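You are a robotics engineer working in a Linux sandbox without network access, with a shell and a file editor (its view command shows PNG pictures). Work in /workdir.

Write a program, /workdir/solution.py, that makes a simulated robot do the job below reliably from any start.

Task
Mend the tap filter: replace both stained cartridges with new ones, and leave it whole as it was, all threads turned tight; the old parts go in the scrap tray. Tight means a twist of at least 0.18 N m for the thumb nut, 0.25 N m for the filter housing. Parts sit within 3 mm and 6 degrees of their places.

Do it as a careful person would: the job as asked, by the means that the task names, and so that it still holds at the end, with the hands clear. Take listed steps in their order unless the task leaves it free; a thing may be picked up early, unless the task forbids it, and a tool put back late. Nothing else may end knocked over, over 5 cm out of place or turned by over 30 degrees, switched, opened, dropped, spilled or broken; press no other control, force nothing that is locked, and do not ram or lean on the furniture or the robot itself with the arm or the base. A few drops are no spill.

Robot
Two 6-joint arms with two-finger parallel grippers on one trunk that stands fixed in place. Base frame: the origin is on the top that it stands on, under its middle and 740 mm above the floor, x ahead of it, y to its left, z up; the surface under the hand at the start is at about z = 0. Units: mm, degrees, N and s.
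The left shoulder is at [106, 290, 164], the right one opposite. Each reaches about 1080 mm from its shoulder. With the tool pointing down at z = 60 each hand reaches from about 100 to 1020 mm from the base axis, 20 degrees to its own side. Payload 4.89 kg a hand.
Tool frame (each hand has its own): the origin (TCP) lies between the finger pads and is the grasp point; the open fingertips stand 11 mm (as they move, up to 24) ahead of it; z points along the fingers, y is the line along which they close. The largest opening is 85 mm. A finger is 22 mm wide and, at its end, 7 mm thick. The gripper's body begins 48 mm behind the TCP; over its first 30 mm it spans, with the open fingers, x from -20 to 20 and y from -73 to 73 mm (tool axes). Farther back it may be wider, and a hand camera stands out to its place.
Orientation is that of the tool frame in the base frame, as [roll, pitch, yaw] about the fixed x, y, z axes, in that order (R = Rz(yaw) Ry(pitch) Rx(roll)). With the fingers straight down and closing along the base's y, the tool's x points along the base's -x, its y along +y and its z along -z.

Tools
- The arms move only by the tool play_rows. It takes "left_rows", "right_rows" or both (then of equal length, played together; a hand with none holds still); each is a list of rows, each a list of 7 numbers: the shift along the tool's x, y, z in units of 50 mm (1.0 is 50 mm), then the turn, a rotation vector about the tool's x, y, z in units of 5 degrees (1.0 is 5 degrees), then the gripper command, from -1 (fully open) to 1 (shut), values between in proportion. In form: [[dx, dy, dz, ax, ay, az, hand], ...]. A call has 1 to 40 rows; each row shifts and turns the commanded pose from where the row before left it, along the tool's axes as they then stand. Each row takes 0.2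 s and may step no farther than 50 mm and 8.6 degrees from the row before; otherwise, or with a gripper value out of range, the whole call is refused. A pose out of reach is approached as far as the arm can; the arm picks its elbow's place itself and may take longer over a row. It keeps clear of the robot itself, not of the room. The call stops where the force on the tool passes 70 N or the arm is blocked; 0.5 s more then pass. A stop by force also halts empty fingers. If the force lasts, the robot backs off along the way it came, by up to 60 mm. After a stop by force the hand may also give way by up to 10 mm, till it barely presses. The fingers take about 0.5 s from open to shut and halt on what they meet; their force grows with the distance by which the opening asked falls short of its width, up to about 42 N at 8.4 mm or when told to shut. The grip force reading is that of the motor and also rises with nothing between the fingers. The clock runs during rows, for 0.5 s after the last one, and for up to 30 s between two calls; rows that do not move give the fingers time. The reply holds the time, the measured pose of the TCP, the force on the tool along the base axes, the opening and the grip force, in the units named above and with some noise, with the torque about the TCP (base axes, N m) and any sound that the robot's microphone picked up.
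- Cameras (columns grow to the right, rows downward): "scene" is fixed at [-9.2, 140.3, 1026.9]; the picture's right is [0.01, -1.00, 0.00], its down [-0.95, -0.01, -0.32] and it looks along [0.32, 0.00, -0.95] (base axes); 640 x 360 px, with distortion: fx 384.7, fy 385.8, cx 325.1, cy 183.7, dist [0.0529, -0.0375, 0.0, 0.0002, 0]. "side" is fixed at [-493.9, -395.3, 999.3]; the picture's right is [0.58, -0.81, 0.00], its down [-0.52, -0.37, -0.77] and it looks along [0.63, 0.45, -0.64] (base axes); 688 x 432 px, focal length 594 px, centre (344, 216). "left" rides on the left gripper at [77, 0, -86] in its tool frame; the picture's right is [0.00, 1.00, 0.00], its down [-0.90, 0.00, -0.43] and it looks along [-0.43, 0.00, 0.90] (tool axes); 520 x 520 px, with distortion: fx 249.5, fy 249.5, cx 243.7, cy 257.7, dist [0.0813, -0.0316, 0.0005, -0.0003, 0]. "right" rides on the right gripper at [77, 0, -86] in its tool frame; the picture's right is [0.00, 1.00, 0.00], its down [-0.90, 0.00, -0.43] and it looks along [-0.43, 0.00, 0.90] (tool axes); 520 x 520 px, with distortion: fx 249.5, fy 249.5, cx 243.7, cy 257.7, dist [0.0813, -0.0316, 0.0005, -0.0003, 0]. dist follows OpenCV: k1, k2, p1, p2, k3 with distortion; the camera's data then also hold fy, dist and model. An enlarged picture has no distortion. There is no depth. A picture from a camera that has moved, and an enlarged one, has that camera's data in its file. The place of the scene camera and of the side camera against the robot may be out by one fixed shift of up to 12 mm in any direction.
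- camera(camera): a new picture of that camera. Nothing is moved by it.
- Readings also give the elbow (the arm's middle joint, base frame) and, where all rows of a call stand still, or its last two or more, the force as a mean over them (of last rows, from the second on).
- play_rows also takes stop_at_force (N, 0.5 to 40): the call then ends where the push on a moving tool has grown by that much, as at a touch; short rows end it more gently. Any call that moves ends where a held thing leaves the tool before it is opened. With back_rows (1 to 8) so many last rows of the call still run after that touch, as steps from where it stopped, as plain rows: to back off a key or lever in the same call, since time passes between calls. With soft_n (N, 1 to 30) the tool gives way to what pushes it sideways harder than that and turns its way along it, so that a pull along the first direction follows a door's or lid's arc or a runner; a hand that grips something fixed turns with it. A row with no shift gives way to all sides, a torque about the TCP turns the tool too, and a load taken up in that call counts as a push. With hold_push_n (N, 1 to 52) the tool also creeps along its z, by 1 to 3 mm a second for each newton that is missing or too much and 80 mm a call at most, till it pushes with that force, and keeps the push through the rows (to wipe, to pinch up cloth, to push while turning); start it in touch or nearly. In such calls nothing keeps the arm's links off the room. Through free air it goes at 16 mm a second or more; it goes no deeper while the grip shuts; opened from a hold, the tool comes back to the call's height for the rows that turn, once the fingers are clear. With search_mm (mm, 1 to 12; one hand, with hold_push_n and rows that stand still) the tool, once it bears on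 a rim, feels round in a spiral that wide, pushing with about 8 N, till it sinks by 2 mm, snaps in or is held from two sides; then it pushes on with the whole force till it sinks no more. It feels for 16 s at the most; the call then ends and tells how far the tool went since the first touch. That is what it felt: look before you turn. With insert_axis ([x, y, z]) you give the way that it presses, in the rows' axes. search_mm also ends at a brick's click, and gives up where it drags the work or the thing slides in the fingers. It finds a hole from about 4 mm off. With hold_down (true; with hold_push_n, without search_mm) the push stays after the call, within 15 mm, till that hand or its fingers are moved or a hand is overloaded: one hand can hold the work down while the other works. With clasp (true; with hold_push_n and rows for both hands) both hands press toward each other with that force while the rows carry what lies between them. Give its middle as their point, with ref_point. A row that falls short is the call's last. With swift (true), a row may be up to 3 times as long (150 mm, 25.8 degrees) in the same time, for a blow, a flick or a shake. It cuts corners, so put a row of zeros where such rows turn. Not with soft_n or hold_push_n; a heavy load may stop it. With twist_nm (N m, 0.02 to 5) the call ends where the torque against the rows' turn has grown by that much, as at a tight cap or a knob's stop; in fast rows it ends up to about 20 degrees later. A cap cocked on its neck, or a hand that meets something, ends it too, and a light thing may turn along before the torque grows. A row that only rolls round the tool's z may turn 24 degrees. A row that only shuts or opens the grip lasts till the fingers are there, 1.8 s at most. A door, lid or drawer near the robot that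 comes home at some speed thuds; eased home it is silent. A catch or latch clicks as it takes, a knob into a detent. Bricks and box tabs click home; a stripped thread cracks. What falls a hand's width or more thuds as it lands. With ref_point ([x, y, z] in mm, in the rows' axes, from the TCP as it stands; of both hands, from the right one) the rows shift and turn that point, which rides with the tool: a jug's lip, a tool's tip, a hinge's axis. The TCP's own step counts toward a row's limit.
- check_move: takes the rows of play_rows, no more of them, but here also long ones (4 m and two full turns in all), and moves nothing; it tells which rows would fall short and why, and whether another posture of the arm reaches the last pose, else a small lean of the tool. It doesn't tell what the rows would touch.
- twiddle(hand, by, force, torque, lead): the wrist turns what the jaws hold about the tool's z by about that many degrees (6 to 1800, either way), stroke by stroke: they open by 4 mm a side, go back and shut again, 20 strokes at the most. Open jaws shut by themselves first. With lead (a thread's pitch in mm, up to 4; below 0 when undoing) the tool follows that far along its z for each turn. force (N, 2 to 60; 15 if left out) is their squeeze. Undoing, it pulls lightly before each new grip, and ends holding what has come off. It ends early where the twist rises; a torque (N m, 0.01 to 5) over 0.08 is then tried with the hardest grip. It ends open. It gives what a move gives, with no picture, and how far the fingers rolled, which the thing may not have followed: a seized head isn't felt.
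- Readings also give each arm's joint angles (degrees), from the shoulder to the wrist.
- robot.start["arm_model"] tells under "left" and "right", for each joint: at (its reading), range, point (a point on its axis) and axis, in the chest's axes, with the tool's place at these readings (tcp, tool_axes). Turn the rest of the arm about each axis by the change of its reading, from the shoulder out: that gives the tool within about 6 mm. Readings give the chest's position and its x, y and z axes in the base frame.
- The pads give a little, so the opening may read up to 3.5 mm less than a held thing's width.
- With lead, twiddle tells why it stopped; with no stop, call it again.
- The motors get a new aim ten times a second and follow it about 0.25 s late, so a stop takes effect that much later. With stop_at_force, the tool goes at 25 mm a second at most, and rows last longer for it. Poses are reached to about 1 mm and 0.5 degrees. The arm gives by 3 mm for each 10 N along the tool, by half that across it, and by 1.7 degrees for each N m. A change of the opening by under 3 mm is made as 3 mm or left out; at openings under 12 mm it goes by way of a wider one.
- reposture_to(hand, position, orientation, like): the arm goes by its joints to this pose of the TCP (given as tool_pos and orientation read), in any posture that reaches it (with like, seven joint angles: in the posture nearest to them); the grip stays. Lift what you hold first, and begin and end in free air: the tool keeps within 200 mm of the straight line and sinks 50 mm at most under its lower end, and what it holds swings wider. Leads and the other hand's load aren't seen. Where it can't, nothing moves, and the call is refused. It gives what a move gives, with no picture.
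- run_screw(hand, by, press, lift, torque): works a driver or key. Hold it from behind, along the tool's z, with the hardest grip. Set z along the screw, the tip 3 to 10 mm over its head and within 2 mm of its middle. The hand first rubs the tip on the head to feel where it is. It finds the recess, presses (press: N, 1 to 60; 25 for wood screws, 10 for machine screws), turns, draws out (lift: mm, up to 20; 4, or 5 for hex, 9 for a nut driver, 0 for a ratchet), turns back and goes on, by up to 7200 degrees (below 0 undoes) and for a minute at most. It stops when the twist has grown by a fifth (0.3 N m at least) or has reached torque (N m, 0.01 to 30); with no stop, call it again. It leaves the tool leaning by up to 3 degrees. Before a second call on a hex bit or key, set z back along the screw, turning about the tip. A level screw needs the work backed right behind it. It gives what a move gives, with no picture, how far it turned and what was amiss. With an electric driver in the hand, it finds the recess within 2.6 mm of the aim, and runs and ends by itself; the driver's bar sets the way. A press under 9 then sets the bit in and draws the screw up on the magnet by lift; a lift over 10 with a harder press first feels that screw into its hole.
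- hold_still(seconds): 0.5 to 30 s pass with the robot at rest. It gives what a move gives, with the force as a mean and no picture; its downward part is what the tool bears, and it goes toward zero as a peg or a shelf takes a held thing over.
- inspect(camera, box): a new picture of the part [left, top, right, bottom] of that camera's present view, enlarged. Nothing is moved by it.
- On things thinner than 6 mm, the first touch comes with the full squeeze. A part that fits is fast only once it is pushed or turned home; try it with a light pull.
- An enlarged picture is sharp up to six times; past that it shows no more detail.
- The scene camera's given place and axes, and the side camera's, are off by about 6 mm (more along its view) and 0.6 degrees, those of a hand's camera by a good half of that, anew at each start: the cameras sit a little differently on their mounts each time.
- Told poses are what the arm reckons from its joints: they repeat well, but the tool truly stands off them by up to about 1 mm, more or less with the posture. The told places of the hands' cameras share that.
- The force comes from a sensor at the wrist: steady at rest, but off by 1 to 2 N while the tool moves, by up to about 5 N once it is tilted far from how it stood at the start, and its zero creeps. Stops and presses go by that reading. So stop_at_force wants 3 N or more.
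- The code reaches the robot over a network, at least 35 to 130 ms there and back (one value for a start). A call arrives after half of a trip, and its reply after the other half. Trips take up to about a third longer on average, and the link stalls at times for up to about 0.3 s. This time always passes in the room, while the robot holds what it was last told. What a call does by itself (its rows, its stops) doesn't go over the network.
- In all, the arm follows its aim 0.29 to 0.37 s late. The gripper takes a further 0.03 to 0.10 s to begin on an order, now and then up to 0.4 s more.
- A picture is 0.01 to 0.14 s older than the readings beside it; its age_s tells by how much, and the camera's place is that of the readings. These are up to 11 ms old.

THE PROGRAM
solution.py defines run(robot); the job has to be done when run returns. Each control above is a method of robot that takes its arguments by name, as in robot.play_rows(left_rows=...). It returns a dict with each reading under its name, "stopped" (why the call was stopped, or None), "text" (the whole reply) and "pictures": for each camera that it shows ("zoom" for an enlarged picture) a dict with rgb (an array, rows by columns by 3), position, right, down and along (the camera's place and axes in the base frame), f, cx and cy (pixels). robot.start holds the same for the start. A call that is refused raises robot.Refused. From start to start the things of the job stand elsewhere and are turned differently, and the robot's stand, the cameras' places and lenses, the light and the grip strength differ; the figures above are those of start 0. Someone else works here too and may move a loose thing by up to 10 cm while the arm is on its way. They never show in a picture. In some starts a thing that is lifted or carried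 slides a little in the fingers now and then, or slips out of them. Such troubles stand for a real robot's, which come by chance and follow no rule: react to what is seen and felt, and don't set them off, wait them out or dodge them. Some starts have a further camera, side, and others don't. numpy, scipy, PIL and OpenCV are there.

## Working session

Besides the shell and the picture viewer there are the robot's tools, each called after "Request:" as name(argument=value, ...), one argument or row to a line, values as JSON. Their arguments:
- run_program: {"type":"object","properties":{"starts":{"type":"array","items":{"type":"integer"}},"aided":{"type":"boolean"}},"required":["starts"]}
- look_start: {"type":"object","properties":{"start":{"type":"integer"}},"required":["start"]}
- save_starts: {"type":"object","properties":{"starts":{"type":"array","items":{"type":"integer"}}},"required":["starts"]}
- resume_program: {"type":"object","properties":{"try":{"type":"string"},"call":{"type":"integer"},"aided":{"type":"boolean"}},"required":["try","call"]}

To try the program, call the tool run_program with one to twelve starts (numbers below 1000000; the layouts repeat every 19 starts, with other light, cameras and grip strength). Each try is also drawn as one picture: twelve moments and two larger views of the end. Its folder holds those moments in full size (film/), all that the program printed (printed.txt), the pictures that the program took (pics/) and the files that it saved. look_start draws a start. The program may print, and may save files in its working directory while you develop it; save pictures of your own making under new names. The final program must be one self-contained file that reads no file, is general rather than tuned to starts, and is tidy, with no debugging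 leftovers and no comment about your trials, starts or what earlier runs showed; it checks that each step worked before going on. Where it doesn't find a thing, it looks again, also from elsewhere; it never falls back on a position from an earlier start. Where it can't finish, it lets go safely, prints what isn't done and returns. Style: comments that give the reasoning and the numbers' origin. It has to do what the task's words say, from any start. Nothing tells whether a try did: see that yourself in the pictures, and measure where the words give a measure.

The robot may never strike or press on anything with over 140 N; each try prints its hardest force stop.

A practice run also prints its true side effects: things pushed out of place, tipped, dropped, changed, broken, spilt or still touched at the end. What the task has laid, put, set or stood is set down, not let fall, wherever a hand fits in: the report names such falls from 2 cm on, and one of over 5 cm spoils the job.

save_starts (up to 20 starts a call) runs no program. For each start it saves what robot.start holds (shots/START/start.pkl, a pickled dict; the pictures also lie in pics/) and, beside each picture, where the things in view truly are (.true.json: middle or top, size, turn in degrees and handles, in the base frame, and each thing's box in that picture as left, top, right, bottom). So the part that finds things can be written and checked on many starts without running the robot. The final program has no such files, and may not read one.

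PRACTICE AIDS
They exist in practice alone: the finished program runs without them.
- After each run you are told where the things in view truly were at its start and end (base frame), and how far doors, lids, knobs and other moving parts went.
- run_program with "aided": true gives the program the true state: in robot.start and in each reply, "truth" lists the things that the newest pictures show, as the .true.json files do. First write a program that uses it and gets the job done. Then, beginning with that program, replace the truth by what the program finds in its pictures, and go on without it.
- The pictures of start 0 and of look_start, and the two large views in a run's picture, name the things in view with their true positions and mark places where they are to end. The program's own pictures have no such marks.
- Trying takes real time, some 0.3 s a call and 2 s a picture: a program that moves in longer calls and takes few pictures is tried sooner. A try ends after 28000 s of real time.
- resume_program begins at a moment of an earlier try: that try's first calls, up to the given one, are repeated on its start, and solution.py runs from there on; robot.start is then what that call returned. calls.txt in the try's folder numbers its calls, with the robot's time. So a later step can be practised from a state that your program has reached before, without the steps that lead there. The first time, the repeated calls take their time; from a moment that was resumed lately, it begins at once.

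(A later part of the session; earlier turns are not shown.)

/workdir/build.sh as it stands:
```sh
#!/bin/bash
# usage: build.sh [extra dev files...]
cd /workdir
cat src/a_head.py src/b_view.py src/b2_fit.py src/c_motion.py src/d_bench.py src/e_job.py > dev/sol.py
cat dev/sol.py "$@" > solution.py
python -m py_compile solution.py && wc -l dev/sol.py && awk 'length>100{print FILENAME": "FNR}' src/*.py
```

```bash
cd /workdir && ./build.sh && wc -l solution.py && sed -n 1,420p solution.py
```

```text
1656 dev/sol.py
1656 solution.py
"""Mend the tap filter: open it, swap the two stained cartridges, close it tight.

The filter is a stack on a rod: four cartridges, a thumb nut, and a housing screwed
over them. One hand takes the stack apart, lays the stained cartridges in the tray
and builds it up again in the same order. The other hand keeps out of the way and
only passes on what the first cannot reach.

Lengths are in mm, angles in degrees, forces in N and twists in N m, all in the
robot's base frame unless a comment says otherwise.
"""
from collections import namedtuple
from itertools import chain, product

import cv2
import numpy as np
from scipy.optimize import least_squares, minimize
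from scipy.spatial import cKDTree
from scipy.spatial.distance import cdist
from scipy.spatial.transform import Rotation

# ---------------------------------------------------------------------------
# The filter and the things around it. Sizes are measured on the parts, by camera
# and by touch; heights count from the table top. A part's "foot" is the middle of
# its underside.
# ---------------------------------------------------------------------------

# radius, height: of the whole part. width: where the fingers hold it.
# tips: height of the fingertips over the part's foot in that hold.
Shape = namedtuple("Shape", "radius height width tips")
CARTRIDGE = Shape(21.0, 17.0, 42.0, 3.5)        # tips stay off the cartridge below
CARTRIDGES = ("stained", "resin", "carbon", "new")
SHAPES = {
    **{kind: CARTRIDGE for kind in CARTRIDGES},
    "nut": Shape(20.0, 15.0, 30.0, 4.8),        # by the knob, just over the flange
    "housing": Shape(30.0, 104.5, 57.0, 80.0),  # the fluted cap at mid pad
}

SEAT_Z = 50.0       # the lowest cartridge rests here
STUD_TOP_Z = 130.0  # end of the threaded stud on the rod
CLEAR_Z = 153.0     # a foot at this height passes over the stud and the nut
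LEVELS = 4          # cartridges on the rod
CAP_FLUTES = 24

# The filter's base stands on a plate, with a pipe fitting toward either end.
PLATE_HALF, PLATE_TOP = np.array([75.0, 45.0]), 3.0
BASE_RADIUS, FITTING_REACH, FITTING_TOP = 35.0, 62.0, 32.0

# foot: height of the part's foot when tight. turns: from first bite to tight.
# twist: the task's 0.18 and 0.25, and over half as much again, for the reading's scatter.
Thread = namedtuple("Thread", "foot pitch turns twist")
THREADS = {"nut": Thread(118.0, 1.25, 6.0, 0.30), "housing": Thread(40.0, 2.0, 3.0, 0.40)}

TRAY_HALF = np.array([75.0, 55.0])
TRAY_HEIGHT, TRAY_FLOOR = 28.0, 4.0
TRAY_CORNERS = np.array([(x * (TRAY_HALF[0] - inset), y * (TRAY_HALF[1] - inset), z)
                         for z, inset in ((TRAY_HEIGHT, 0.0), (0.0, 4.0))
                         for x, y in ((1, 1), (1, -1), (-1, -1), (-1, 1))])

# The leaflet is an A3 card propped up like a tent, 30 degrees off upright. These
# are the ends of its front edge, its ridge and its back edge; x points backward.
LEAFLET_CORNERS = np.array([(x, y, z) for x, z in ((0.0, 0.0), (148.0, 263.0), (193.0, 0.0))
                            for y in (-210.0, 210.0)])

# The table's x points across it, toward the wall that it stands against. Another
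# wall may pass 150 mm off either end.
TABLE_HALF = np.array([450.0, 700.0])
WALLS = ((0.0, 450.0), (90.0, 850.0), (-90.0, 850.0))  # bearing and distance

UP = np.array([0.0, 0.0, 1.0])
LEVEL = np.eye(3)[:2]


class Trouble(Exception):
    """A step did not work; it may be tried again after a new look."""


def heading(angle):
    """Level unit vector at this angle from the base's x."""
    return np.array([np.cos(np.radians(angle)), np.sin(np.radians(angle)), 0.0])


def bearing(v):
    return float(np.degrees(np.arctan2(v[1], v[0])))


def wrap(angle):
    return (angle + 180.0) % 360.0 - 180.0


def at(xy, z):
    return np.array([xy[0], xy[1], z], float)


def apart(a, b):
    """Distance as seen from above."""
    return float(np.hypot(a[0] - b[0], a[1] - b[1]))


def turned(vector):
    """Rotation matrix of a rotation vector in degrees."""
    return Rotation.from_rotvec(vector, degrees=True).as_matrix()


def placed(points, place, z):
    """A thing's own points, for the thing at place = (x, y, yaw) on a top at z."""
    x, y, yaw = place
    return np.asarray(points) @ [heading(yaw), heading(yaw + 90.0), UP] + [x, y, z]


def inside(points, place, half):
    """Whether a point (or which of many) lies over the rectangle of these half sides."""
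    offsets = np.asarray(points)[..., :2] - place[:2]
    sides = np.column_stack([heading(place[2]), heading(place[2] + 90.0)])[:2]
    return np.all(np.abs(offsets @ sides) < half, axis=-1)


def circle(centre, radius, count=24):
    angle = np.linspace(0, 2 * np.pi, count, endpoint=False)
    return centre + radius * np.column_stack([np.cos(angle), np.sin(angle), 0 * angle])


def drum(foot, radius, height):
    """Points about 6 mm apart on the wall and top of an upright cylinder."""
    rings = [(radius, z) for z in np.arange(0.0, height, 6.0)]
    rings += [(r, height) for r in np.arange(radius, 0.0, -6.0)]
    return np.vstack([circle(foot + UP * z, r, int(r) + 3) for r, z in rings])


def beads(a, b, radius):
    """Overlapping balls (x, y, z, radius) that stand for a rod from a to b."""
    count = int(np.linalg.norm(np.subtract(b, a)) / (0.7 * radius)) + 2
    return np.column_stack([np.linspace(a, b, count), np.full(count, radius)])


# ---------------------------------------------------------------------------
# Seeing
# ---------------------------------------------------------------------------

class View:
    """A picture and its camera.

    mount corrects the camera's told place and axes. The colours are divided by grey,
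    the table's colour in this camera, which takes out its cast and brightness.
    """

    def __init__(self, picture, mount, grey=1.0):
        self.picture = picture
        self.rgb = (picture["rgb"] / grey).astype(np.float32)
        self.shown = np.ones(self.rgb.shape[:2], np.float32)
        self.remount(mount)

    def remount(self, mount):
        told = np.column_stack([self.picture[k] for k in ("right", "down", "along")])
        self.position = self.picture["position"] + told @ mount[:3]
        self.axes = told @ turned(mount[3:])

    def pixels(self, points):
        lens = self.picture
        q = (np.asarray(points) - self.position) @ self.axes
        depth = np.maximum(q[..., 2], 1.0)
        x, y = q[..., 0] / depth, q[..., 1] / depth
        k1, k2, p1, p2, k3 = lens.get("dist", np.zeros(5))
        r2 = np.minimum(x * x + y * y, 2.5)  # past the corners the polynomial folds back
        gain = 1 + r2 * (k1 + r2 * (k2 + r2 * k3))
        u = (x * gain + 2 * p1 * x * y + p2 * (r2 + 2 * x * x)) * lens["f"]
        v = (y * gain + 2 * p2 * x * y + p1 * (r2 + 2 * y * y)) * lens.get("fy", lens["f"])
        return np.clip(np.stack([u + lens["cx"], v + lens["cy"]], -1), -9000, 9000)

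    def scale(self, points):
        """Pixels to the mm at these points."""
        return self.picture["f"] / np.maximum((points - self.position) @ self.axes[:, 2], 1.0)

    def sight_axes(self, point):
        """Steps of 1 mm across the line of sight to point, and of 3 mm along it."""
        sight = point - self.position
        return [self.axes[:, 0], self.axes[:, 1], 3.0 * sight / np.linalg.norm(sight)]

    def sample(self, points, image=None):
        """The picture (or a map of its size) at a 2-D array of points; 0 outside it."""
        return cv2.remap(self.rgb if image is None else image,
                         self.pixels(points).astype(np.float32), None, cv2.INTER_LINEAR)

    def hide(self, balls):
        """Strike what these balls cover from shown."""
        balls = balls[(balls[:, :3] - self.position) @ self.axes[:, 2] > 2 * balls[:, 3]]
        radii = balls[:, 3] * self.scale(balls[:, :3])
        for (u, v), radius in zip(self.pixels(balls[:, :3]), radii):
            cv2.circle(self.shown, (int(u), int(v)), int(radius) + 2, 0.0, -1)


# Hue range and least saturation of the coloured things, with room for sheen and shade.
COLOURS = {"tray": (-20, 13, 0.35), "stained": (15, 42, 0.28), "nut": (34, 62, 0.5),
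           "resin": (110, 180, 0.25), "housing": (206, 250, 0.27)}


def coloured(kind, rgb, table=None):
    """Which pixels have this kind's colour.

    White and black count against table, the brightness around them. Without that
    they may have any that deep shade gives the one and sheen the other.
    """
    hue, saturation, value = cv2.split(cv2.cvtColor(rgb, cv2.COLOR_RGB2HSV))
    white, black = (0.35, 0.95) if table is None else (1.25 * table, 0.78 * table)
    if kind == "new":
        return (saturation < 0.25) & (value > white)
    if kind == "carbon":
        return (saturation < 0.3) & (value < black) & (value > 0.05)
    # Paper has a tenth more red than blue in any light, where the table has them alike.
    warm = rgb[..., 0] > 1.05 * rgb[..., 2]
    if kind == "paper":
        return (saturation < 0.18) & (value > 1.0) & warm
    if kind == "table":
        return (saturation < 0.15) & (value > 0.45) & ~warm
    low, high, least = COLOURS[kind]
    return ((hue - low) % 360 < high - low) & (saturation > least) & (value > 0.25)


def background(rgb, pixels):
    """The brightness that prevails within a square of so many pixels round each."""
    return cv2.medianBlur(np.uint8(np.clip(100 * rgb.max(-1), 40, 255)), pixels) / 100.0


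def face_share(view, kind, foot):
    """The share of an upright part's top face that has the colour of its kind."""
    shape = SHAPES[kind]
    face = [circle(foot + UP * shape.height, share * shape.width) for share in (0.27, 0.38)]
    return float(coloured(kind, view.sample(np.array(face))).mean())


CELL = 2.5  # of a plan: about one pixel of the scene camera


def plan_grid(z):
    """The points of a plan, at height z, of all that the arms reach."""
    x, y = np.meshgrid(np.arange(-300, 800, CELL), np.arange(-700, 700, CELL))
    return np.dstack([x, y, np.full(x.shape, z)])


def blobs(view, kind, z, radius):
    """Round patches of a kind's colour at height z, the best first.

    A patch scores the share of its disc that is coloured, less that of a ring
    around it.
    """
    grid = plan_grid(z)
    plan = view.sample(grid)
    mask = coloured(kind, plan, background(plan, 35)) * view.sample(grid, view.shown)
    half = int((radius + 14.0) / CELL)
    out = CELL * np.hypot(*np.mgrid[-half:half + 1, -half:half + 1])
    disc, ring = out <= radius, (out > radius + 4.0) & (out <= radius + 14.0)
    score = cv2.filter2D(mask, -1, disc / disc.sum() - ring / ring.sum())
    found = []
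    while score.max() > 0.22 and len(found) < 6:
        row, column = np.unravel_index(score.argmax(), score.shape)
        found.append(grid[row, column])
        cv2.circle(score, (int(column), int(row)), half, 0.0, -1)
    return found


class Evidence:
    """A view whose pixels vote for (+1) or against (-1) their showing a thing."""

    def __init__(self, view, votes):
        self.view = view
        votes = votes * view.shown
        self.sums = np.cumsum(np.dstack([votes, np.abs(votes)]), axis=1, dtype=np.float32)
        self.sums[[0, -1]] = 0.0

    def within(self, points):
        """For the outline of a convex thing: the sum of the votes in it, the area that
        votes at all, and its whole area, each in about square mm of the table.

        By Green's theorem the sums are integrals of the row sums round the outline.
        """
        view = self.view
        points = points[(points - view.position) @ view.axes[:, 2] > 30.0]
        if len(points) < 3:
            return np.zeros(3)
        hull = cv2.convexHull(view.pixels(points).astype(np.float32))
        edges = np.roll(hull, -1, 0) - hull
        shares = np.linspace(0.01, 0.99, 50, dtype=np.float32)[:, None]
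        sums = cv2.remap(self.sums, hull + edges * shares, None, cv2.INTER_LINEAR,
                         borderMode=cv2.BORDER_REPLICATE)
        in_pixels = np.r_[edges[:, 0, 1] @ sums.mean(1), cv2.contourArea(hull)]
        return in_pixels * (view.position[2] / view.picture["f"]) ** 2


def fit_outline(evidence, pieces, z, guesses):
    """The place (x, y, yaw) at which a thing of convex pieces covers the most votes, and
    its tally. What the pictures leave open stays as in the first guess."""

    def tally(place):
        return sum(votes.within(placed(piece, place, z)) for votes in evidence for piece in pieces)

    def loss(place):
        return min(np.linalg.norm(np.subtract(place, guesses[0])), 40.0) * 5.0 - tally(place)[0]

    simplex = np.vstack([np.zeros(3), 10.0 * np.eye(3)])
    fits = [minimize(loss, guess, method="Nelder-Mead",
                     options={"initial_simplex": guess + simplex, "xatol": 0.2, "fatol": 1.0}).x
            for guess in sorted(guesses, key=loss)[:8]]
    place = min(fits, key=loss)
    return place, tally(place)


def see_tray(view, z, before=None):
    """The tray's place, if a third of it shows at least; else None."""
    guesses = [] if before is None else [before]
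    guesses += [(x, y, yaw) for x, y, _ in blobs(view, "tray", z + TRAY_HEIGHT / 2, 72.0)[:2]
                for yaw in range(0, 180, 20)]
    if not guesses:
        return None
    votes = coloured("tray", view.rgb) - 1.0 * coloured("table", view.rgb)
    place, (won, cast, area) = fit_outline([Evidence(view, votes)], [TRAY_CORNERS], z, guesses)
    return place if won > 0.85 * cast and cast > area / 3 else None


def see_lying(view, kind, z, near=None):
    """The place of a part that lies on its side, with its top toward the yaw; or None."""
    shape = SHAPES[kind]
    end, z = shape.height / 2, z + shape.radius
    own = coloured(kind, view.rgb, background(view.rgb, 121))
    evidence = Evidence(view, np.where(own, 1.0, -0.5))  # holes and shade lack the colour

    def hoop(x, count=24):
        return circle(UP * x, shape.radius, count)[:, ::-1]

    def fits(points):  # a larger outline gains on a larger thing, but loses on the part
        won, _, area = evidence.within(points)
        return won > 0.3 * area + max(evidence.within(1.6 * points - 0.6 * points.mean(0))[0], 0.0)

    def fluting(points):
        sight = view.position - points.mean(0)
        facing = (points - points.mean(0)) @ sight / np.linalg.norm(sight) > shape.radius / 2
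        tone = np.log(view.sample(points[None])[0, :, 2] + 0.2)
        return abs(np.fft.fft(facing * (tone - np.roll(tone, 5)))[CAP_FLUTES])

    # The housing is blue for about 15 mm at either end, and clear between.
    bands = [(-end, 15.0 - end), (end - 15.0, end)] if kind == "housing" else [(-end, end)]
    pieces = [np.vstack([hoop(x) for x in band]) for band in bands]
    for patch in blobs(view, kind, z, 0.7 * shape.radius)[:4]:
        if near is not None and apart(patch, near) > shape.height + 15.0:
            continue
        guesses = [(*(patch - np.mean(bands[-1]) * heading(yaw))[:2], yaw)
                   for yaw in range(0, 360, 20)]
        place, _ = fit_outline([evidence], pieces, z, guesses)
        if all(fits(placed(piece, place, z)) for piece in pieces):
            foot, top = (fluting(placed(hoop(x, 240), place, z)) for x in (7.0 - end, end - 7.0))
            return place + [0.0, 0.0, 180.0 * (foot > top)]  # only a cap is fluted
    return None


def see_leaflet(views, table, z):
    """The leaflet's place on the table, or None."""
    evidence = []
    for view in views:  # drawings take up a third of the paper, so a vote against counts half
        paper = coloured("paper", cv2.GaussianBlur(view.rgb, (0, 0), 1.0))
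        evidence.append(Evidence(view, np.where(paper, 1.0, -0.5)))
    face = np.linspace(LEAFLET_CORNERS[[0, 1, 3, 2]], LEAFLET_CORNERS[[1, 3, 2, 0]], 6, False)
    middles = placed([(x, y, 0) for x in range(-360, 361, 90) for y in range(-540, 541, 90)],
                     table, z)
    guesses = [(*(middle - 96.0 * heading(yaw))[:2], yaw)
               for middle in middles for yaw in range(0, 360, 20)]
    place, (won, cast, _) = fit_outline(evidence, [face.reshape(-1, 3)], z, guesses)
    found = won > max(0.3 * cast, 100.0 ** 2) and inside(place, table, TABLE_HALF)
    return place if found else None


def see_table(views, near):
    """The place of the table top, whose middle lies toward that point on it."""
    cell, half = 10.0, 110
    plans = {}
    for yaw in range(0, 180, 2):
        across, along = cell * np.mgrid[-half:half + 1, -half:half + 1]
        grid = placed(np.dstack([along, across, 0 * along]), (*near[:2], yaw), near[2])
        plans[yaw] = grid, np.zeros(along.shape, np.float32)
    for view in views:  # floor and walls are browner than the table; paper and black don't vote
        rgb = cv2.GaussianBlur(view.rgb, (0, 0), 1.0)
        brown = (rgb[..., 0] > 1.2 * rgb[..., 2]) & (rgb[..., 0] > 0.3)
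        votes = np.float32(coloured("table", rgb) - 1.0 * brown) * view.shown
        for grid, plan in plans.values():
            plan += view.sample(grid, votes)
    options = []
    for yaw, (grid, plan) in plans.items():
        size = tuple(int(side) for side in 2 * TABLE_HALF / cell + 1)
        score = cv2.boxFilter(plan, -1, size, normalize=False, borderType=cv2.BORDER_CONSTANT)
        score -= 0.1 * np.linalg.norm(grid - near, axis=-1)
        options.append((score.max(), *grid.reshape(-1, 3)[score.argmax(), :2], yaw))
    return np.array(max(options)[1:])


# The circular edges by which an upright part is measured: radius, height over its
# foot, number of flutes, and the side of it, seen from the camera, that shows well.
Rim = namedtuple("Rim", "radius z flutes side")
CARTRIDGE_RIMS = [Rim(21.0, 16.2, 0, "all"), Rim(6.7, 16.2, 0, "all"), Rim(21.0, 0.8, 0, "near")]
RIMS = {
    "nut": [Rim(14.4, 14.4, 12, "all"), Rim(4.3, 15.0, 0, "all"), Rim(20.0, 0.5, 0, "near")],
    "housing": [Rim(28.0, 102.2, CAP_FLUTES, "far")],
}


def rim_points(view, kind, foot, held):
    """Points on a part's visible rims: outward direction, radius, height, flutes."""
    angles, rims = [], []
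    toward = np.radians(bearing(view.position - foot))
    for rim in RIMS.get(kind, CARTRIDGE_RIMS):
        angle = np.linspace(0, 2 * np.pi, int(24 + 4 * rim.radius), endpoint=False)
        beyond = np.cos(angle - toward) * apart(view.position, foot) - rim.radius
        keep = {"near": beyond > 18.0, "far": beyond < 0.0, "all": angle >= 0}[rim.side]
        if held:  # the fingers hide what is next to them
            sideways = np.cos(angle - np.radians(bearing(view.axes[:, 0]))) * rim.radius
            keep &= np.abs(sideways) < SHAPES[kind].width / 2 - 2.5
        angles += list(angle[keep])
        rims += [rim[:3]] * int(keep.sum())
    angles = np.array(angles)
    return (np.column_stack([np.cos(angles), np.sin(angles), 0 * angles]), *np.array(rims).T)


def fit_rims(view, kind, foot, ways, reach, held=False):
    """Shift an upright part until its rims lie on the picture's edges.
```

```bash
cd /workdir && sed -n 420,860p solution.py
```

```text
    """Shift an upright part until its rims lie on the picture's edges.

    It may move by up to reach from foot along each of the directions in ways.
    Gives its foot and the share of its rims that lies on an edge.
    """
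    ways = np.array(ways, float)
    out, radius, z, flutes = rim_points(view, kind, foot, held)
    model = out * radius[:, None] + UP * z[:, None]
    per_mm = float(view.scale(foot + UP * SHAPES[kind].height))
    tone = np.log(view.rgb + 0.2)  # so that edges on the black cartridge count too
    if kind == "housing":  # its one rim is where the blue ends, not where a sheen does
        tone -= 0.85 * tone.mean(-1, keepdims=True)

    # Coarsely: the shift, in steps of 1 mm, with most contrast across the rims.
    soft = cv2.GaussianBlur(tone, (0, 0), max(0.8, 0.35 * per_mm))
    ticks = np.arange(-reach, reach + 0.5)
    shifts = np.stack(np.meshgrid(*[ticks] * len(ways)), -1).reshape(-1, len(ways))
    points = foot + (shifts @ ways)[:, None] + model
    step = view.sample(points + out, soft) - view.sample(points - out, soft)
    shift = shifts[np.tanh(np.linalg.norm(step, axis=-1) / 0.3).mean(1).argmax()]

    # Finely: the sharpest edge next to each rim point that has the part's colour on the
    # side of its face, then least squares. Flutes are a ripple on the radius, whose two
    # phases are fitted along.
    onto_face = 0.7 * out * np.where(radius < 10.0, 1.0, -1.0)[:, None]
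    sharp = cv2.GaussianBlur(tone, (0, 0), max(0.8, 0.2 * per_mm))
    guess = np.r_[shift, 0.0, 0.0]
    for span in (2.2, 1.5):
        offsets = np.arange(-span, span + 0.01, 0.1)
        centre = foot + guess[:-2] @ ways
        lines = (centre + model)[:, None] + out[:, None] * offsets[:, None]
        nudge = 0.25 * out[:, None]
        slope = np.linalg.norm(
            view.sample(lines + nudge, sharp) - view.sample(lines - nudge, sharp), axis=-1)
        own = coloured(kind, view.sample(lines + onto_face[:, None]))
        best = (slope * np.where(own, 1.0, 0.3)).argmax(1)
        weight = np.tanh(slope.max(1) / 0.08) * (best > 0) * (best < len(offsets) - 1)
        rays = lines[np.arange(len(best)), best] - view.position

        def misfit(g):
            middle = foot + g[:-2] @ ways
            length = (middle[2] + z - view.position[2]) / rays[:, 2]
            dx, dy, _ = (view.position + rays * length[:, None] - middle).T
            phase = flutes * np.arctan2(dy, dx)
            ripple = (flutes > 0) * (g[-2] * np.cos(phase) + g[-1] * np.sin(phase))
            return np.hypot(dx, dy) - radius - ripple

        guess = least_squares(lambda g: weight * misfit(g), guess,
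                              loss="soft_l1", f_scale=0.25).x
    return foot + guess[:-2] @ ways, float(np.mean(weight * (np.abs(misfit(guess)) < 0.6)))


class Camera:
    """One camera, with what has been learnt of its mount and its colours."""

    def __init__(self, robot, name, hand=None):
        self.robot, self.name, self.hand = robot, name, hand
        self.mount = np.zeros(6)  # shift and turn from the told place, in its own axes
        self.first = View(robot.start["pictures"][name], self.mount)
        self.first_pose = (hand.position, hand.axes) if hand else None
        self.grey, self.grey_samples = np.median(self.first.rgb, (0, 1)), 0

    def wide(self, table, balls):
        """A whole picture, with the balls hidden. table holds points of the table top;
        the picture that has shown most of them sets the camera's grey."""
        picture = self.robot.camera(camera=self.name)["pictures"][self.name]
        view = View(picture, self.mount)
        view.hide(balls)
        samples = view.sample(table)[view.sample(table, view.shown) > 0.99] + 1.0
        if len(samples) > self.grey_samples:  # the commonest tint among them is the table's
            tints = samples / samples.mean(1, keepdims=True)
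            alike = max(cdist(tints, tints) < 0.025, key=np.count_nonzero)
            if alike.sum() > self.grey_samples:
                self.grey, self.grey_samples = samples[alike].mean(0), alike.sum()
        view.rgb /= self.grey
        view.shown *= self.grey_samples > 60  # with fewer, its colours are not to be trusted
        return view

    def zoom(self, kind, foot, margin):
        """An enlarged picture of a part at foot; None if that is out of view."""
        shape = SHAPES[kind]
        points = np.vstack([circle(foot + UP * rim.z, shape.radius + margin)
                            for rim in RIMS.get(kind, CARTRIDGE_RIMS)])
        if self.hand:  # carry the points along to where the hand took the first picture
            position, axes = self.first_pose
            points = (points - self.hand.position) @ self.hand.axes @ axes.T + position
        self.first.remount(self.mount)
        pixels = self.first.pixels(points)
        inside = np.clip(pixels, 0, self.first.rgb.shape[1::-1])
        if np.mean(inside == pixels) < 0.9:
            return None
        box = [int(edge) for edge in (*inside.min(0), *inside.max(0))]
        picture = self.robot.inspect(camera=self.name, box=box)["pictures"]["zoom"]
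        return View(picture, self.mount, self.grey)

    def measure(self, kind, foot, ways=LEVEL, reach=12, held=False, least=0.45):
        """The foot of an upright part of this kind near foot; None unless the share least
        of its rims lies on edges and its face has its colour."""
        view = self.zoom(kind, foot, reach + 6.0)
        if view is None:
            return None
        foot, quality = fit_rims(view, kind, foot, ways, reach, held)
        return foot if quality > least and face_share(view, kind, foot) > 0.5 else None

    def calibrate(self, views, foot):
        """Learn the mount from views of the housing's cap; gives the housing's foot.

        The height of foot is known by touch. A view gives the cap's direction to
        about 0.15 mm and, by its size, its distance to about 1 mm. The mount is held
        near its told place by the stated scatter of 3.5 mm and 0.35 degrees.
        """
        rise = UP * RIMS["housing"][0].z
        sightings = []
        for view in views:
            found, _ = fit_rims(view, "housing", foot, LEVEL, 16)
            found, quality = fit_rims(view, "housing", found, view.sight_axes(found + rise), 4)
            if quality > 0.5:
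                sightings.append((view, (found + rise - view.position) @ view.axes))

        def misfit(g):
            errors = [g[:3] / 3.5, g[3:6] / 0.35]
            for view, seen in sightings:
                view.remount(g[:6])
                miss = (at(g[6:], foot[2]) + rise - view.position) @ view.axes - seen
                along = seen * (miss @ seen) / (seen @ seen)
                errors.append((miss - along) / 0.15 + along / 1.0)
            return np.concatenate(errors)

        while len(sightings) >= 4:  # a view that misses by over five times that is left out
            fit = least_squares(misfit, np.r_[self.mount, foot[:2]], loss="soft_l1", f_scale=2.0)
            misses = np.linalg.norm(fit.fun[6:].reshape(-1, 3), axis=1)
            if misses.max() < 5.0:
                self.mount = fit.x[:6]
                return at(fit.x[6:], foot[2])
            sightings.pop(misses.argmax())
        raise Trouble("the views of the housing's cap do not agree")


# ---------------------------------------------------------------------------
# Moving
# ---------------------------------------------------------------------------

ROLL_LIMIT = 165.0  # the last joint ends at 175
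PALM = 48.0         # the gripper's body begins this far behind the TCP

# The robot's camera mast, between the arms: its foot, its bracket and its pole.
MAST = np.vstack([beads((0, 0, 10), (0, 0, 55), 47.0), beads((-110, 14, 92), (52, 14, 92), 20.0),
                  beads((-110, -14, 92), (52, -14, 92), 20.0),
                  beads((-10, 0, 100), (-160, 0, 780), 24.0)])


def tip_reach(opening):
    """How far the fingertips stand ahead of the TCP: they swing on 57 mm links,
    from 11 mm when open to 24 mm when nearly shut."""
    return np.sqrt(57.15 ** 2 - (opening / 2 - 6.5) ** 2) - 33.1


class Pose(namedtuple("Pose", "p yaw tilt")):
    """A tool pose whose fingers close along a level line.

    yaw is the bearing of the camera's side of the hand; it is not wrapped, so it
    also tells which way round the wrist gets there. tilt leans the hand from
    upright so that the camera rises.
    """

    @property
    def axes(self):
        h, t = heading(self.yaw), np.radians(self.tilt)
        x, z = np.cos(t) * h + np.sin(t) * UP, np.sin(t) * h - np.cos(t) * UP
        return np.column_stack([x, [h[1], -h[0], 0.0], z])

    def at_height(self, z):
        return self._replace(p=at(self.p, z))

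    def raised(self, dz):
        return self.at_height(self.p[2] + dz)

    def toward(self, other, share):
        return Pose(*(a + (b - a) * share for a, b in zip(self, other)))


def steps(start, end, mm, degrees, eased=False):
    """Poses from start (left out) to end, no farther apart than mm and degrees."""
    turn = np.hypot(end.yaw - start.yaw, end.tilt - start.tilt)
    count = max(1, int(np.ceil(max(np.linalg.norm(end.p - start.p) / mm, turn / degrees))))
    speeds = [0.25, 0.6] + [1.0] * (count - 1) + [0.6, 0.25] if eased else [1.0] * count
    return [start.toward(end, share) for share in np.cumsum(speeds) / np.sum(speeds)]


def gripper_balls(opening):
    """Balls, in tool axes, that cover the fingers, the knuckles and the camera."""
    half, tip = opening / 2, tip_reach(opening)
    finger = [(x, half + r - 1, tip - back, r)
              for x in (-7, 0, 7) for back, r in ((4, 5), (13, 6), (23, 8))]
    finger += [(0, half + 11, tip - 40, 17), (0, 0.6 * half + 25, tip - 60, 21),
               (0, 51, -66, 24), (0, 20, -72, 27)]
    finger = np.array(finger, float)
    camera = [(84, 0, -100, 30), (55, 0, -115, 22), (-38, 0, -108, 30)]
    return np.vstack([finger, finger * [1, -1, 1, 1], camera])


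class Hold(namedtuple("Hold", "tilt offset")):
    """How an upright part sits in a hand: the hand's tilt, and its foot in tool axes."""

    @classmethod
    def on(cls, shape, tilt, tips):
        """The hold with the lowest corner of the fingers, which are 22 mm wide, tips
        over the part's foot. The part's axis crosses them 10 mm before their end."""
        sin, cos = np.sin(np.radians(tilt)), np.cos(np.radians(tilt))
        drop = tips + 10.0 * cos + 11.0 * abs(sin)
        return cls(tilt, np.array([-drop * sin, 0.0, tip_reach(shape.width) - 10.0 + drop * cos]))

    def pose(self, foot, yaw):
        return Pose(foot - Pose(foot, yaw, self.tilt).axes @ self.offset, yaw, self.tilt)

    def foot(self, pose):
        return pose.p + pose.axes @ self.offset


class Hand:
    """One arm: its commanded pose, its latest readings and its shape."""

    def __init__(self, robot, name):
        self.robot, self.name, self.reply = robot, name, robot.start
        self.side = 1.0 if name == "left" else -1.0
        self.base = (np.array(robot.start["arm_model"][name]["point"][0])
                     + robot.start["chest position"])
        self.opening = 85.0           # as commanded
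        self.load = self.hold = None  # the part that it carries, and how
        self.camera = Camera(robot, name, self)
        self.resync()

    def read(self, what):
        return np.array(self.reply[f"{self.name}_{what}"], float)

    @property
    def position(self):
        return self.read("tool_pos")

    @property
    def axes(self):
        return Rotation.from_euler("xyz", self.read("orientation"), degrees=True).as_matrix()

    @property
    def width(self):
        return float(self.read("grip_width"))

    def resync(self):
        """Take the measured pose for the commanded one, as the robot does at a stop."""
        self.sent = self.position, self.axes
        yaw = bearing(self.axes[:, 1]) + 90.0
        tilt = np.degrees(np.arctan2(self.axes[2, 0], -self.axes[2, 2]))
        self.aim = self.pose(self.position, yaw, tilt if abs(tilt) > 4.0 else 0.0)

    # The arm's shape. Link lengths are those of robot.start["arm_model"].

    def joints(self, pose):
        """Elbow, the three wrist joints, the direction of the shoulder's offset, and
        whether the arm can take the pose at all."""
        z = pose.axes[:, 2]
        wrist3 = pose.p - 242.0 * z
        inward = heading(self.neutral_yaw(wrist3) + 90.0 * self.side)
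        link = self.side * np.cross(inward, z)
        wrist2 = wrist3 - 100.0 * link / np.linalg.norm(link)
        wrist1 = wrist2 - 127.0 * inward
        chord = wrist1 - 7.0 * inward - self.base
        length = np.clip(np.linalg.norm(chord), 50.0, 816.0)
        along = (425.0 ** 2 - 392.0 ** 2 + length ** 2) / (2 * length)
        across = self.side * np.cross(inward, chord) * np.sqrt(425.0 ** 2 - along ** 2)
        elbow = self.base + 7.0 * inward + (chord * along + across) / length
        reached = apart(wrist3, self.base) > 150.0 and 100.0 < length < 805.0
        return elbow, wrist1, wrist2, wrist3, inward, reached

    def neutral_yaw(self, xy):
        """The yaw of an upright hand at xy with its last joint at mid range."""
        out = max(apart(xy, self.base), 150.0)
        swing = wrap(bearing(at(xy, 0) - self.base) + 60.0 * self.side) - 60.0 * self.side
        return swing + self.side * np.degrees(np.arcsin(134.0 / out)) + 180.0

    def pose(self, p, yaw, tilt=0.0):
        """That pose, with its yaw unwrapped into the last joint's range."""
        neutral = self.neutral_yaw(p - 242.0 * Pose(p, yaw, tilt).axes[:, 2])
        return Pose(np.array(p, float), neutral + wrap(yaw - neutral), tilt)

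    def roll(self, pose):
        return pose.yaw - self.neutral_yaw(pose.p - 242.0 * pose.axes[:, 2])

    def balls(self, pose):
        """Balls that cover the hand and arm in that pose."""
        elbow, wrist1, wrist2, wrist3, inward, _ = self.joints(pose)
        axes = pose.axes
        hand = gripper_balls(self.load.shape.width if self.load else self.opening)
        hand[:, :3] = pose.p + hand[:, :3] @ axes.T
        return np.vstack([
            hand,
            beads(pose.p - 115.0 * axes[:, 2], wrist3, 46.0),
            beads(wrist3, wrist2, 62.0), beads(wrist2, wrist1, 62.0),
            beads(wrist1, elbow, 55.0),
            beads(elbow + 131.0 * inward, self.base + 138.0 * inward, 70.0)])

    def body(self):
        """Balls that cover the whole arm as it stands, with its base."""
        return np.vstack([self.balls(self.aim), beads(at(self.base, 0), self.base, 76.0)])

    # Rows.

    def rows(self, poses):
        p, axes = self.sent
        command = float(np.clip(1.0 - self.opening / 42.5, -1.0, 1.0))
        rows = []
        for pose in poses:
            shift = axes.T @ (pose.p - p) / 50.0
            turn = Rotation.from_matrix(axes.T @ pose.axes).as_rotvec(degrees=True) / 5.0
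            rows.append([*np.round(shift, 6).tolist(), *np.round(turn, 6).tolist(), command])
            p, axes = pose.p, pose.axes
        return rows

    def can_follow(self, corners):
        """Whether the robot reckons that the arm gets along this way."""
        poses = [pose for a, b in zip([self.aim] + corners, corners)
                 for pose in steps(a, b, 300.0, 60.0)]
        try:
            reply = self.robot.check_move(**{f"{self.name}_rows": self.rows(poses)})
        except self.robot.Refused:
            return False
        return "every row is in reach" in reply["text"]

    def play(self, poses, **guard):
        """Play one row a pose. True if the guard (a touch or a twist) ended it."""
        for first in range(0, len(poses), 40):
            part, start = poses[first:first + 40], self.aim
            try:
                self.reply = self.robot.play_rows(**{f"{self.name}_rows": self.rows(part)}, **guard)
            except self.robot.Refused as refusal:
                raise Trouble(str(refusal)) from refusal
            stopped = self.reply["stopped"]
            if stopped:
                self.resync()
                way = part[-1].p - start.p
                if "row's line" in stopped and start[1:] == part[-1][1:] and way.any():
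                    self.aim = start.toward(part[-1], (self.position - start.p) @ way / (way @ way))
                    self.sent = self.aim.p, self.aim.axes
                if guard and "asked" in stopped:
                    return True
                raise Trouble(stopped)
            self.aim = part[-1]
            self.sent = self.aim.p, self.aim.axes
            if self.load and not self.holds(self.load):
                raise Trouble("it has slipped from the fingers")
        return False

    def move(self, *corners):
        """Go through free air and come to rest; slow ends keep the corners sharp."""
        poses = [self.aim]
        for corner in corners:
            if np.linalg.norm(corner.p - poses[-1].p) > 0.05 or corner[1:] != poses[-1][1:]:
                poses += steps(poses[-1], corner, 36.0 if self.load else 48.0, 8.3, eased=True)
        self.play(poses + [corners[-1]])
        if np.linalg.norm(self.position - self.aim.p) > 6.0:
            self.resync()
            raise Trouble(f"the {self.name} hand fell short of its aim")
        self.trim()

    def trim(self):
        """At rest in free air, take out what the tool is off its aim: a stop leaves the
        commanded pose known to no better than the arm gives."""
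        if np.linalg.norm(self.position - self.aim.p) > 0.7:
            self.sent = self.position, self.axes
            self.play([self.aim] * 2)

    def feel(self, pose, force, speed=25.0):
        """Go straight to pose at speed (mm/s). True if it met that force on the way."""
        return self.play(steps(self.aim, pose, 0.2 * speed, 2.0), stop_at_force=force)

    def spin(self, yaw, rise=0.0, **guard):
        """Roll the upright hand to yaw as fast as rows may, rising as it goes."""
        end = self.aim.raised(rise)._replace(yaw=yaw)
        return self.play([self.aim, *steps(self.aim, end, 1.0, 23.0), end], **guard)

    def search(self):
        """Press the load straight down, feeling round for the place where it sinks."""
        self.reply = self.robot.play_rows(
            **{f"{self.name}_rows": self.rows([self.aim] * 2)}, hold_push_n=9, search_mm=4,
            insert_axis=(-UP @ self.aim.axes).tolist())
        self.resync()

    def grip(self, opening):
        self.opening = opening
        self.play([self.aim] * 2)

    def holds(self, part):
        """Whether the opening is the part's width, less up to 3.5 mm that the pads give."""
        return -3.5 < self.width - part.shape.width < 2.0


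# ---------------------------------------------------------------------------
# The bench: where things are, how to get there, and looking for them
# ---------------------------------------------------------------------------

HIGH_Z = 400.0  # a hand at this height is above everything, the leaflet too


class Part:
    """A piece of the filter and what is known of it."""

    def __init__(self, kind, foot, seat=None):
        self.kind, self.shape, self.thread = kind, SHAPES[kind], THREADS.get(kind)
        self.foot = foot  # where it was last known to stand
        self.seat = seat  # its foot in the whole filter
        self.turns = self.thread.turns if self.thread else 0.0  # by which it is screwed on
        self.fitted = False  # screwed on again, and tight
        self.lost = seat is None
        self.lying = None  # its place (x, y, yaw of its top) while it lies on its side

    def __str__(self):
        return self.kind + (" cartridge" if self.kind in CARTRIDGES else "")

    @property
    def rest(self):
        """Its foot on the filter, as far as it is screwed on now."""
        lead = (self.thread.turns - self.turns) * self.thread.pitch if self.thread else 0.0
        return self.seat + UP * lead


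class Obstacles:
    """What one arm has to keep off: points on the things, balls for the robot, the
    table top at the height floor, and walls (direction and distance from the origin)."""

    def __init__(self, hand, points, balls, floor, walls):
        self.hand, self.tree, self.balls = hand, cKDTree(points), balls
        self.floor, self.walls = floor, walls

    def room(self, poses, loaded=False):
        """The narrowest gap over these poses, in margins: under 1 is too narrow.

        The margin is 3 mm for a fingertip and grows to 13 mm for the thick links.
        """
        least = np.inf
        for pose in poses:
            if abs(self.hand.roll(pose)) > ROLL_LIMIT + 5.0 or not self.hand.joints(pose)[-1]:
                return -np.inf
```

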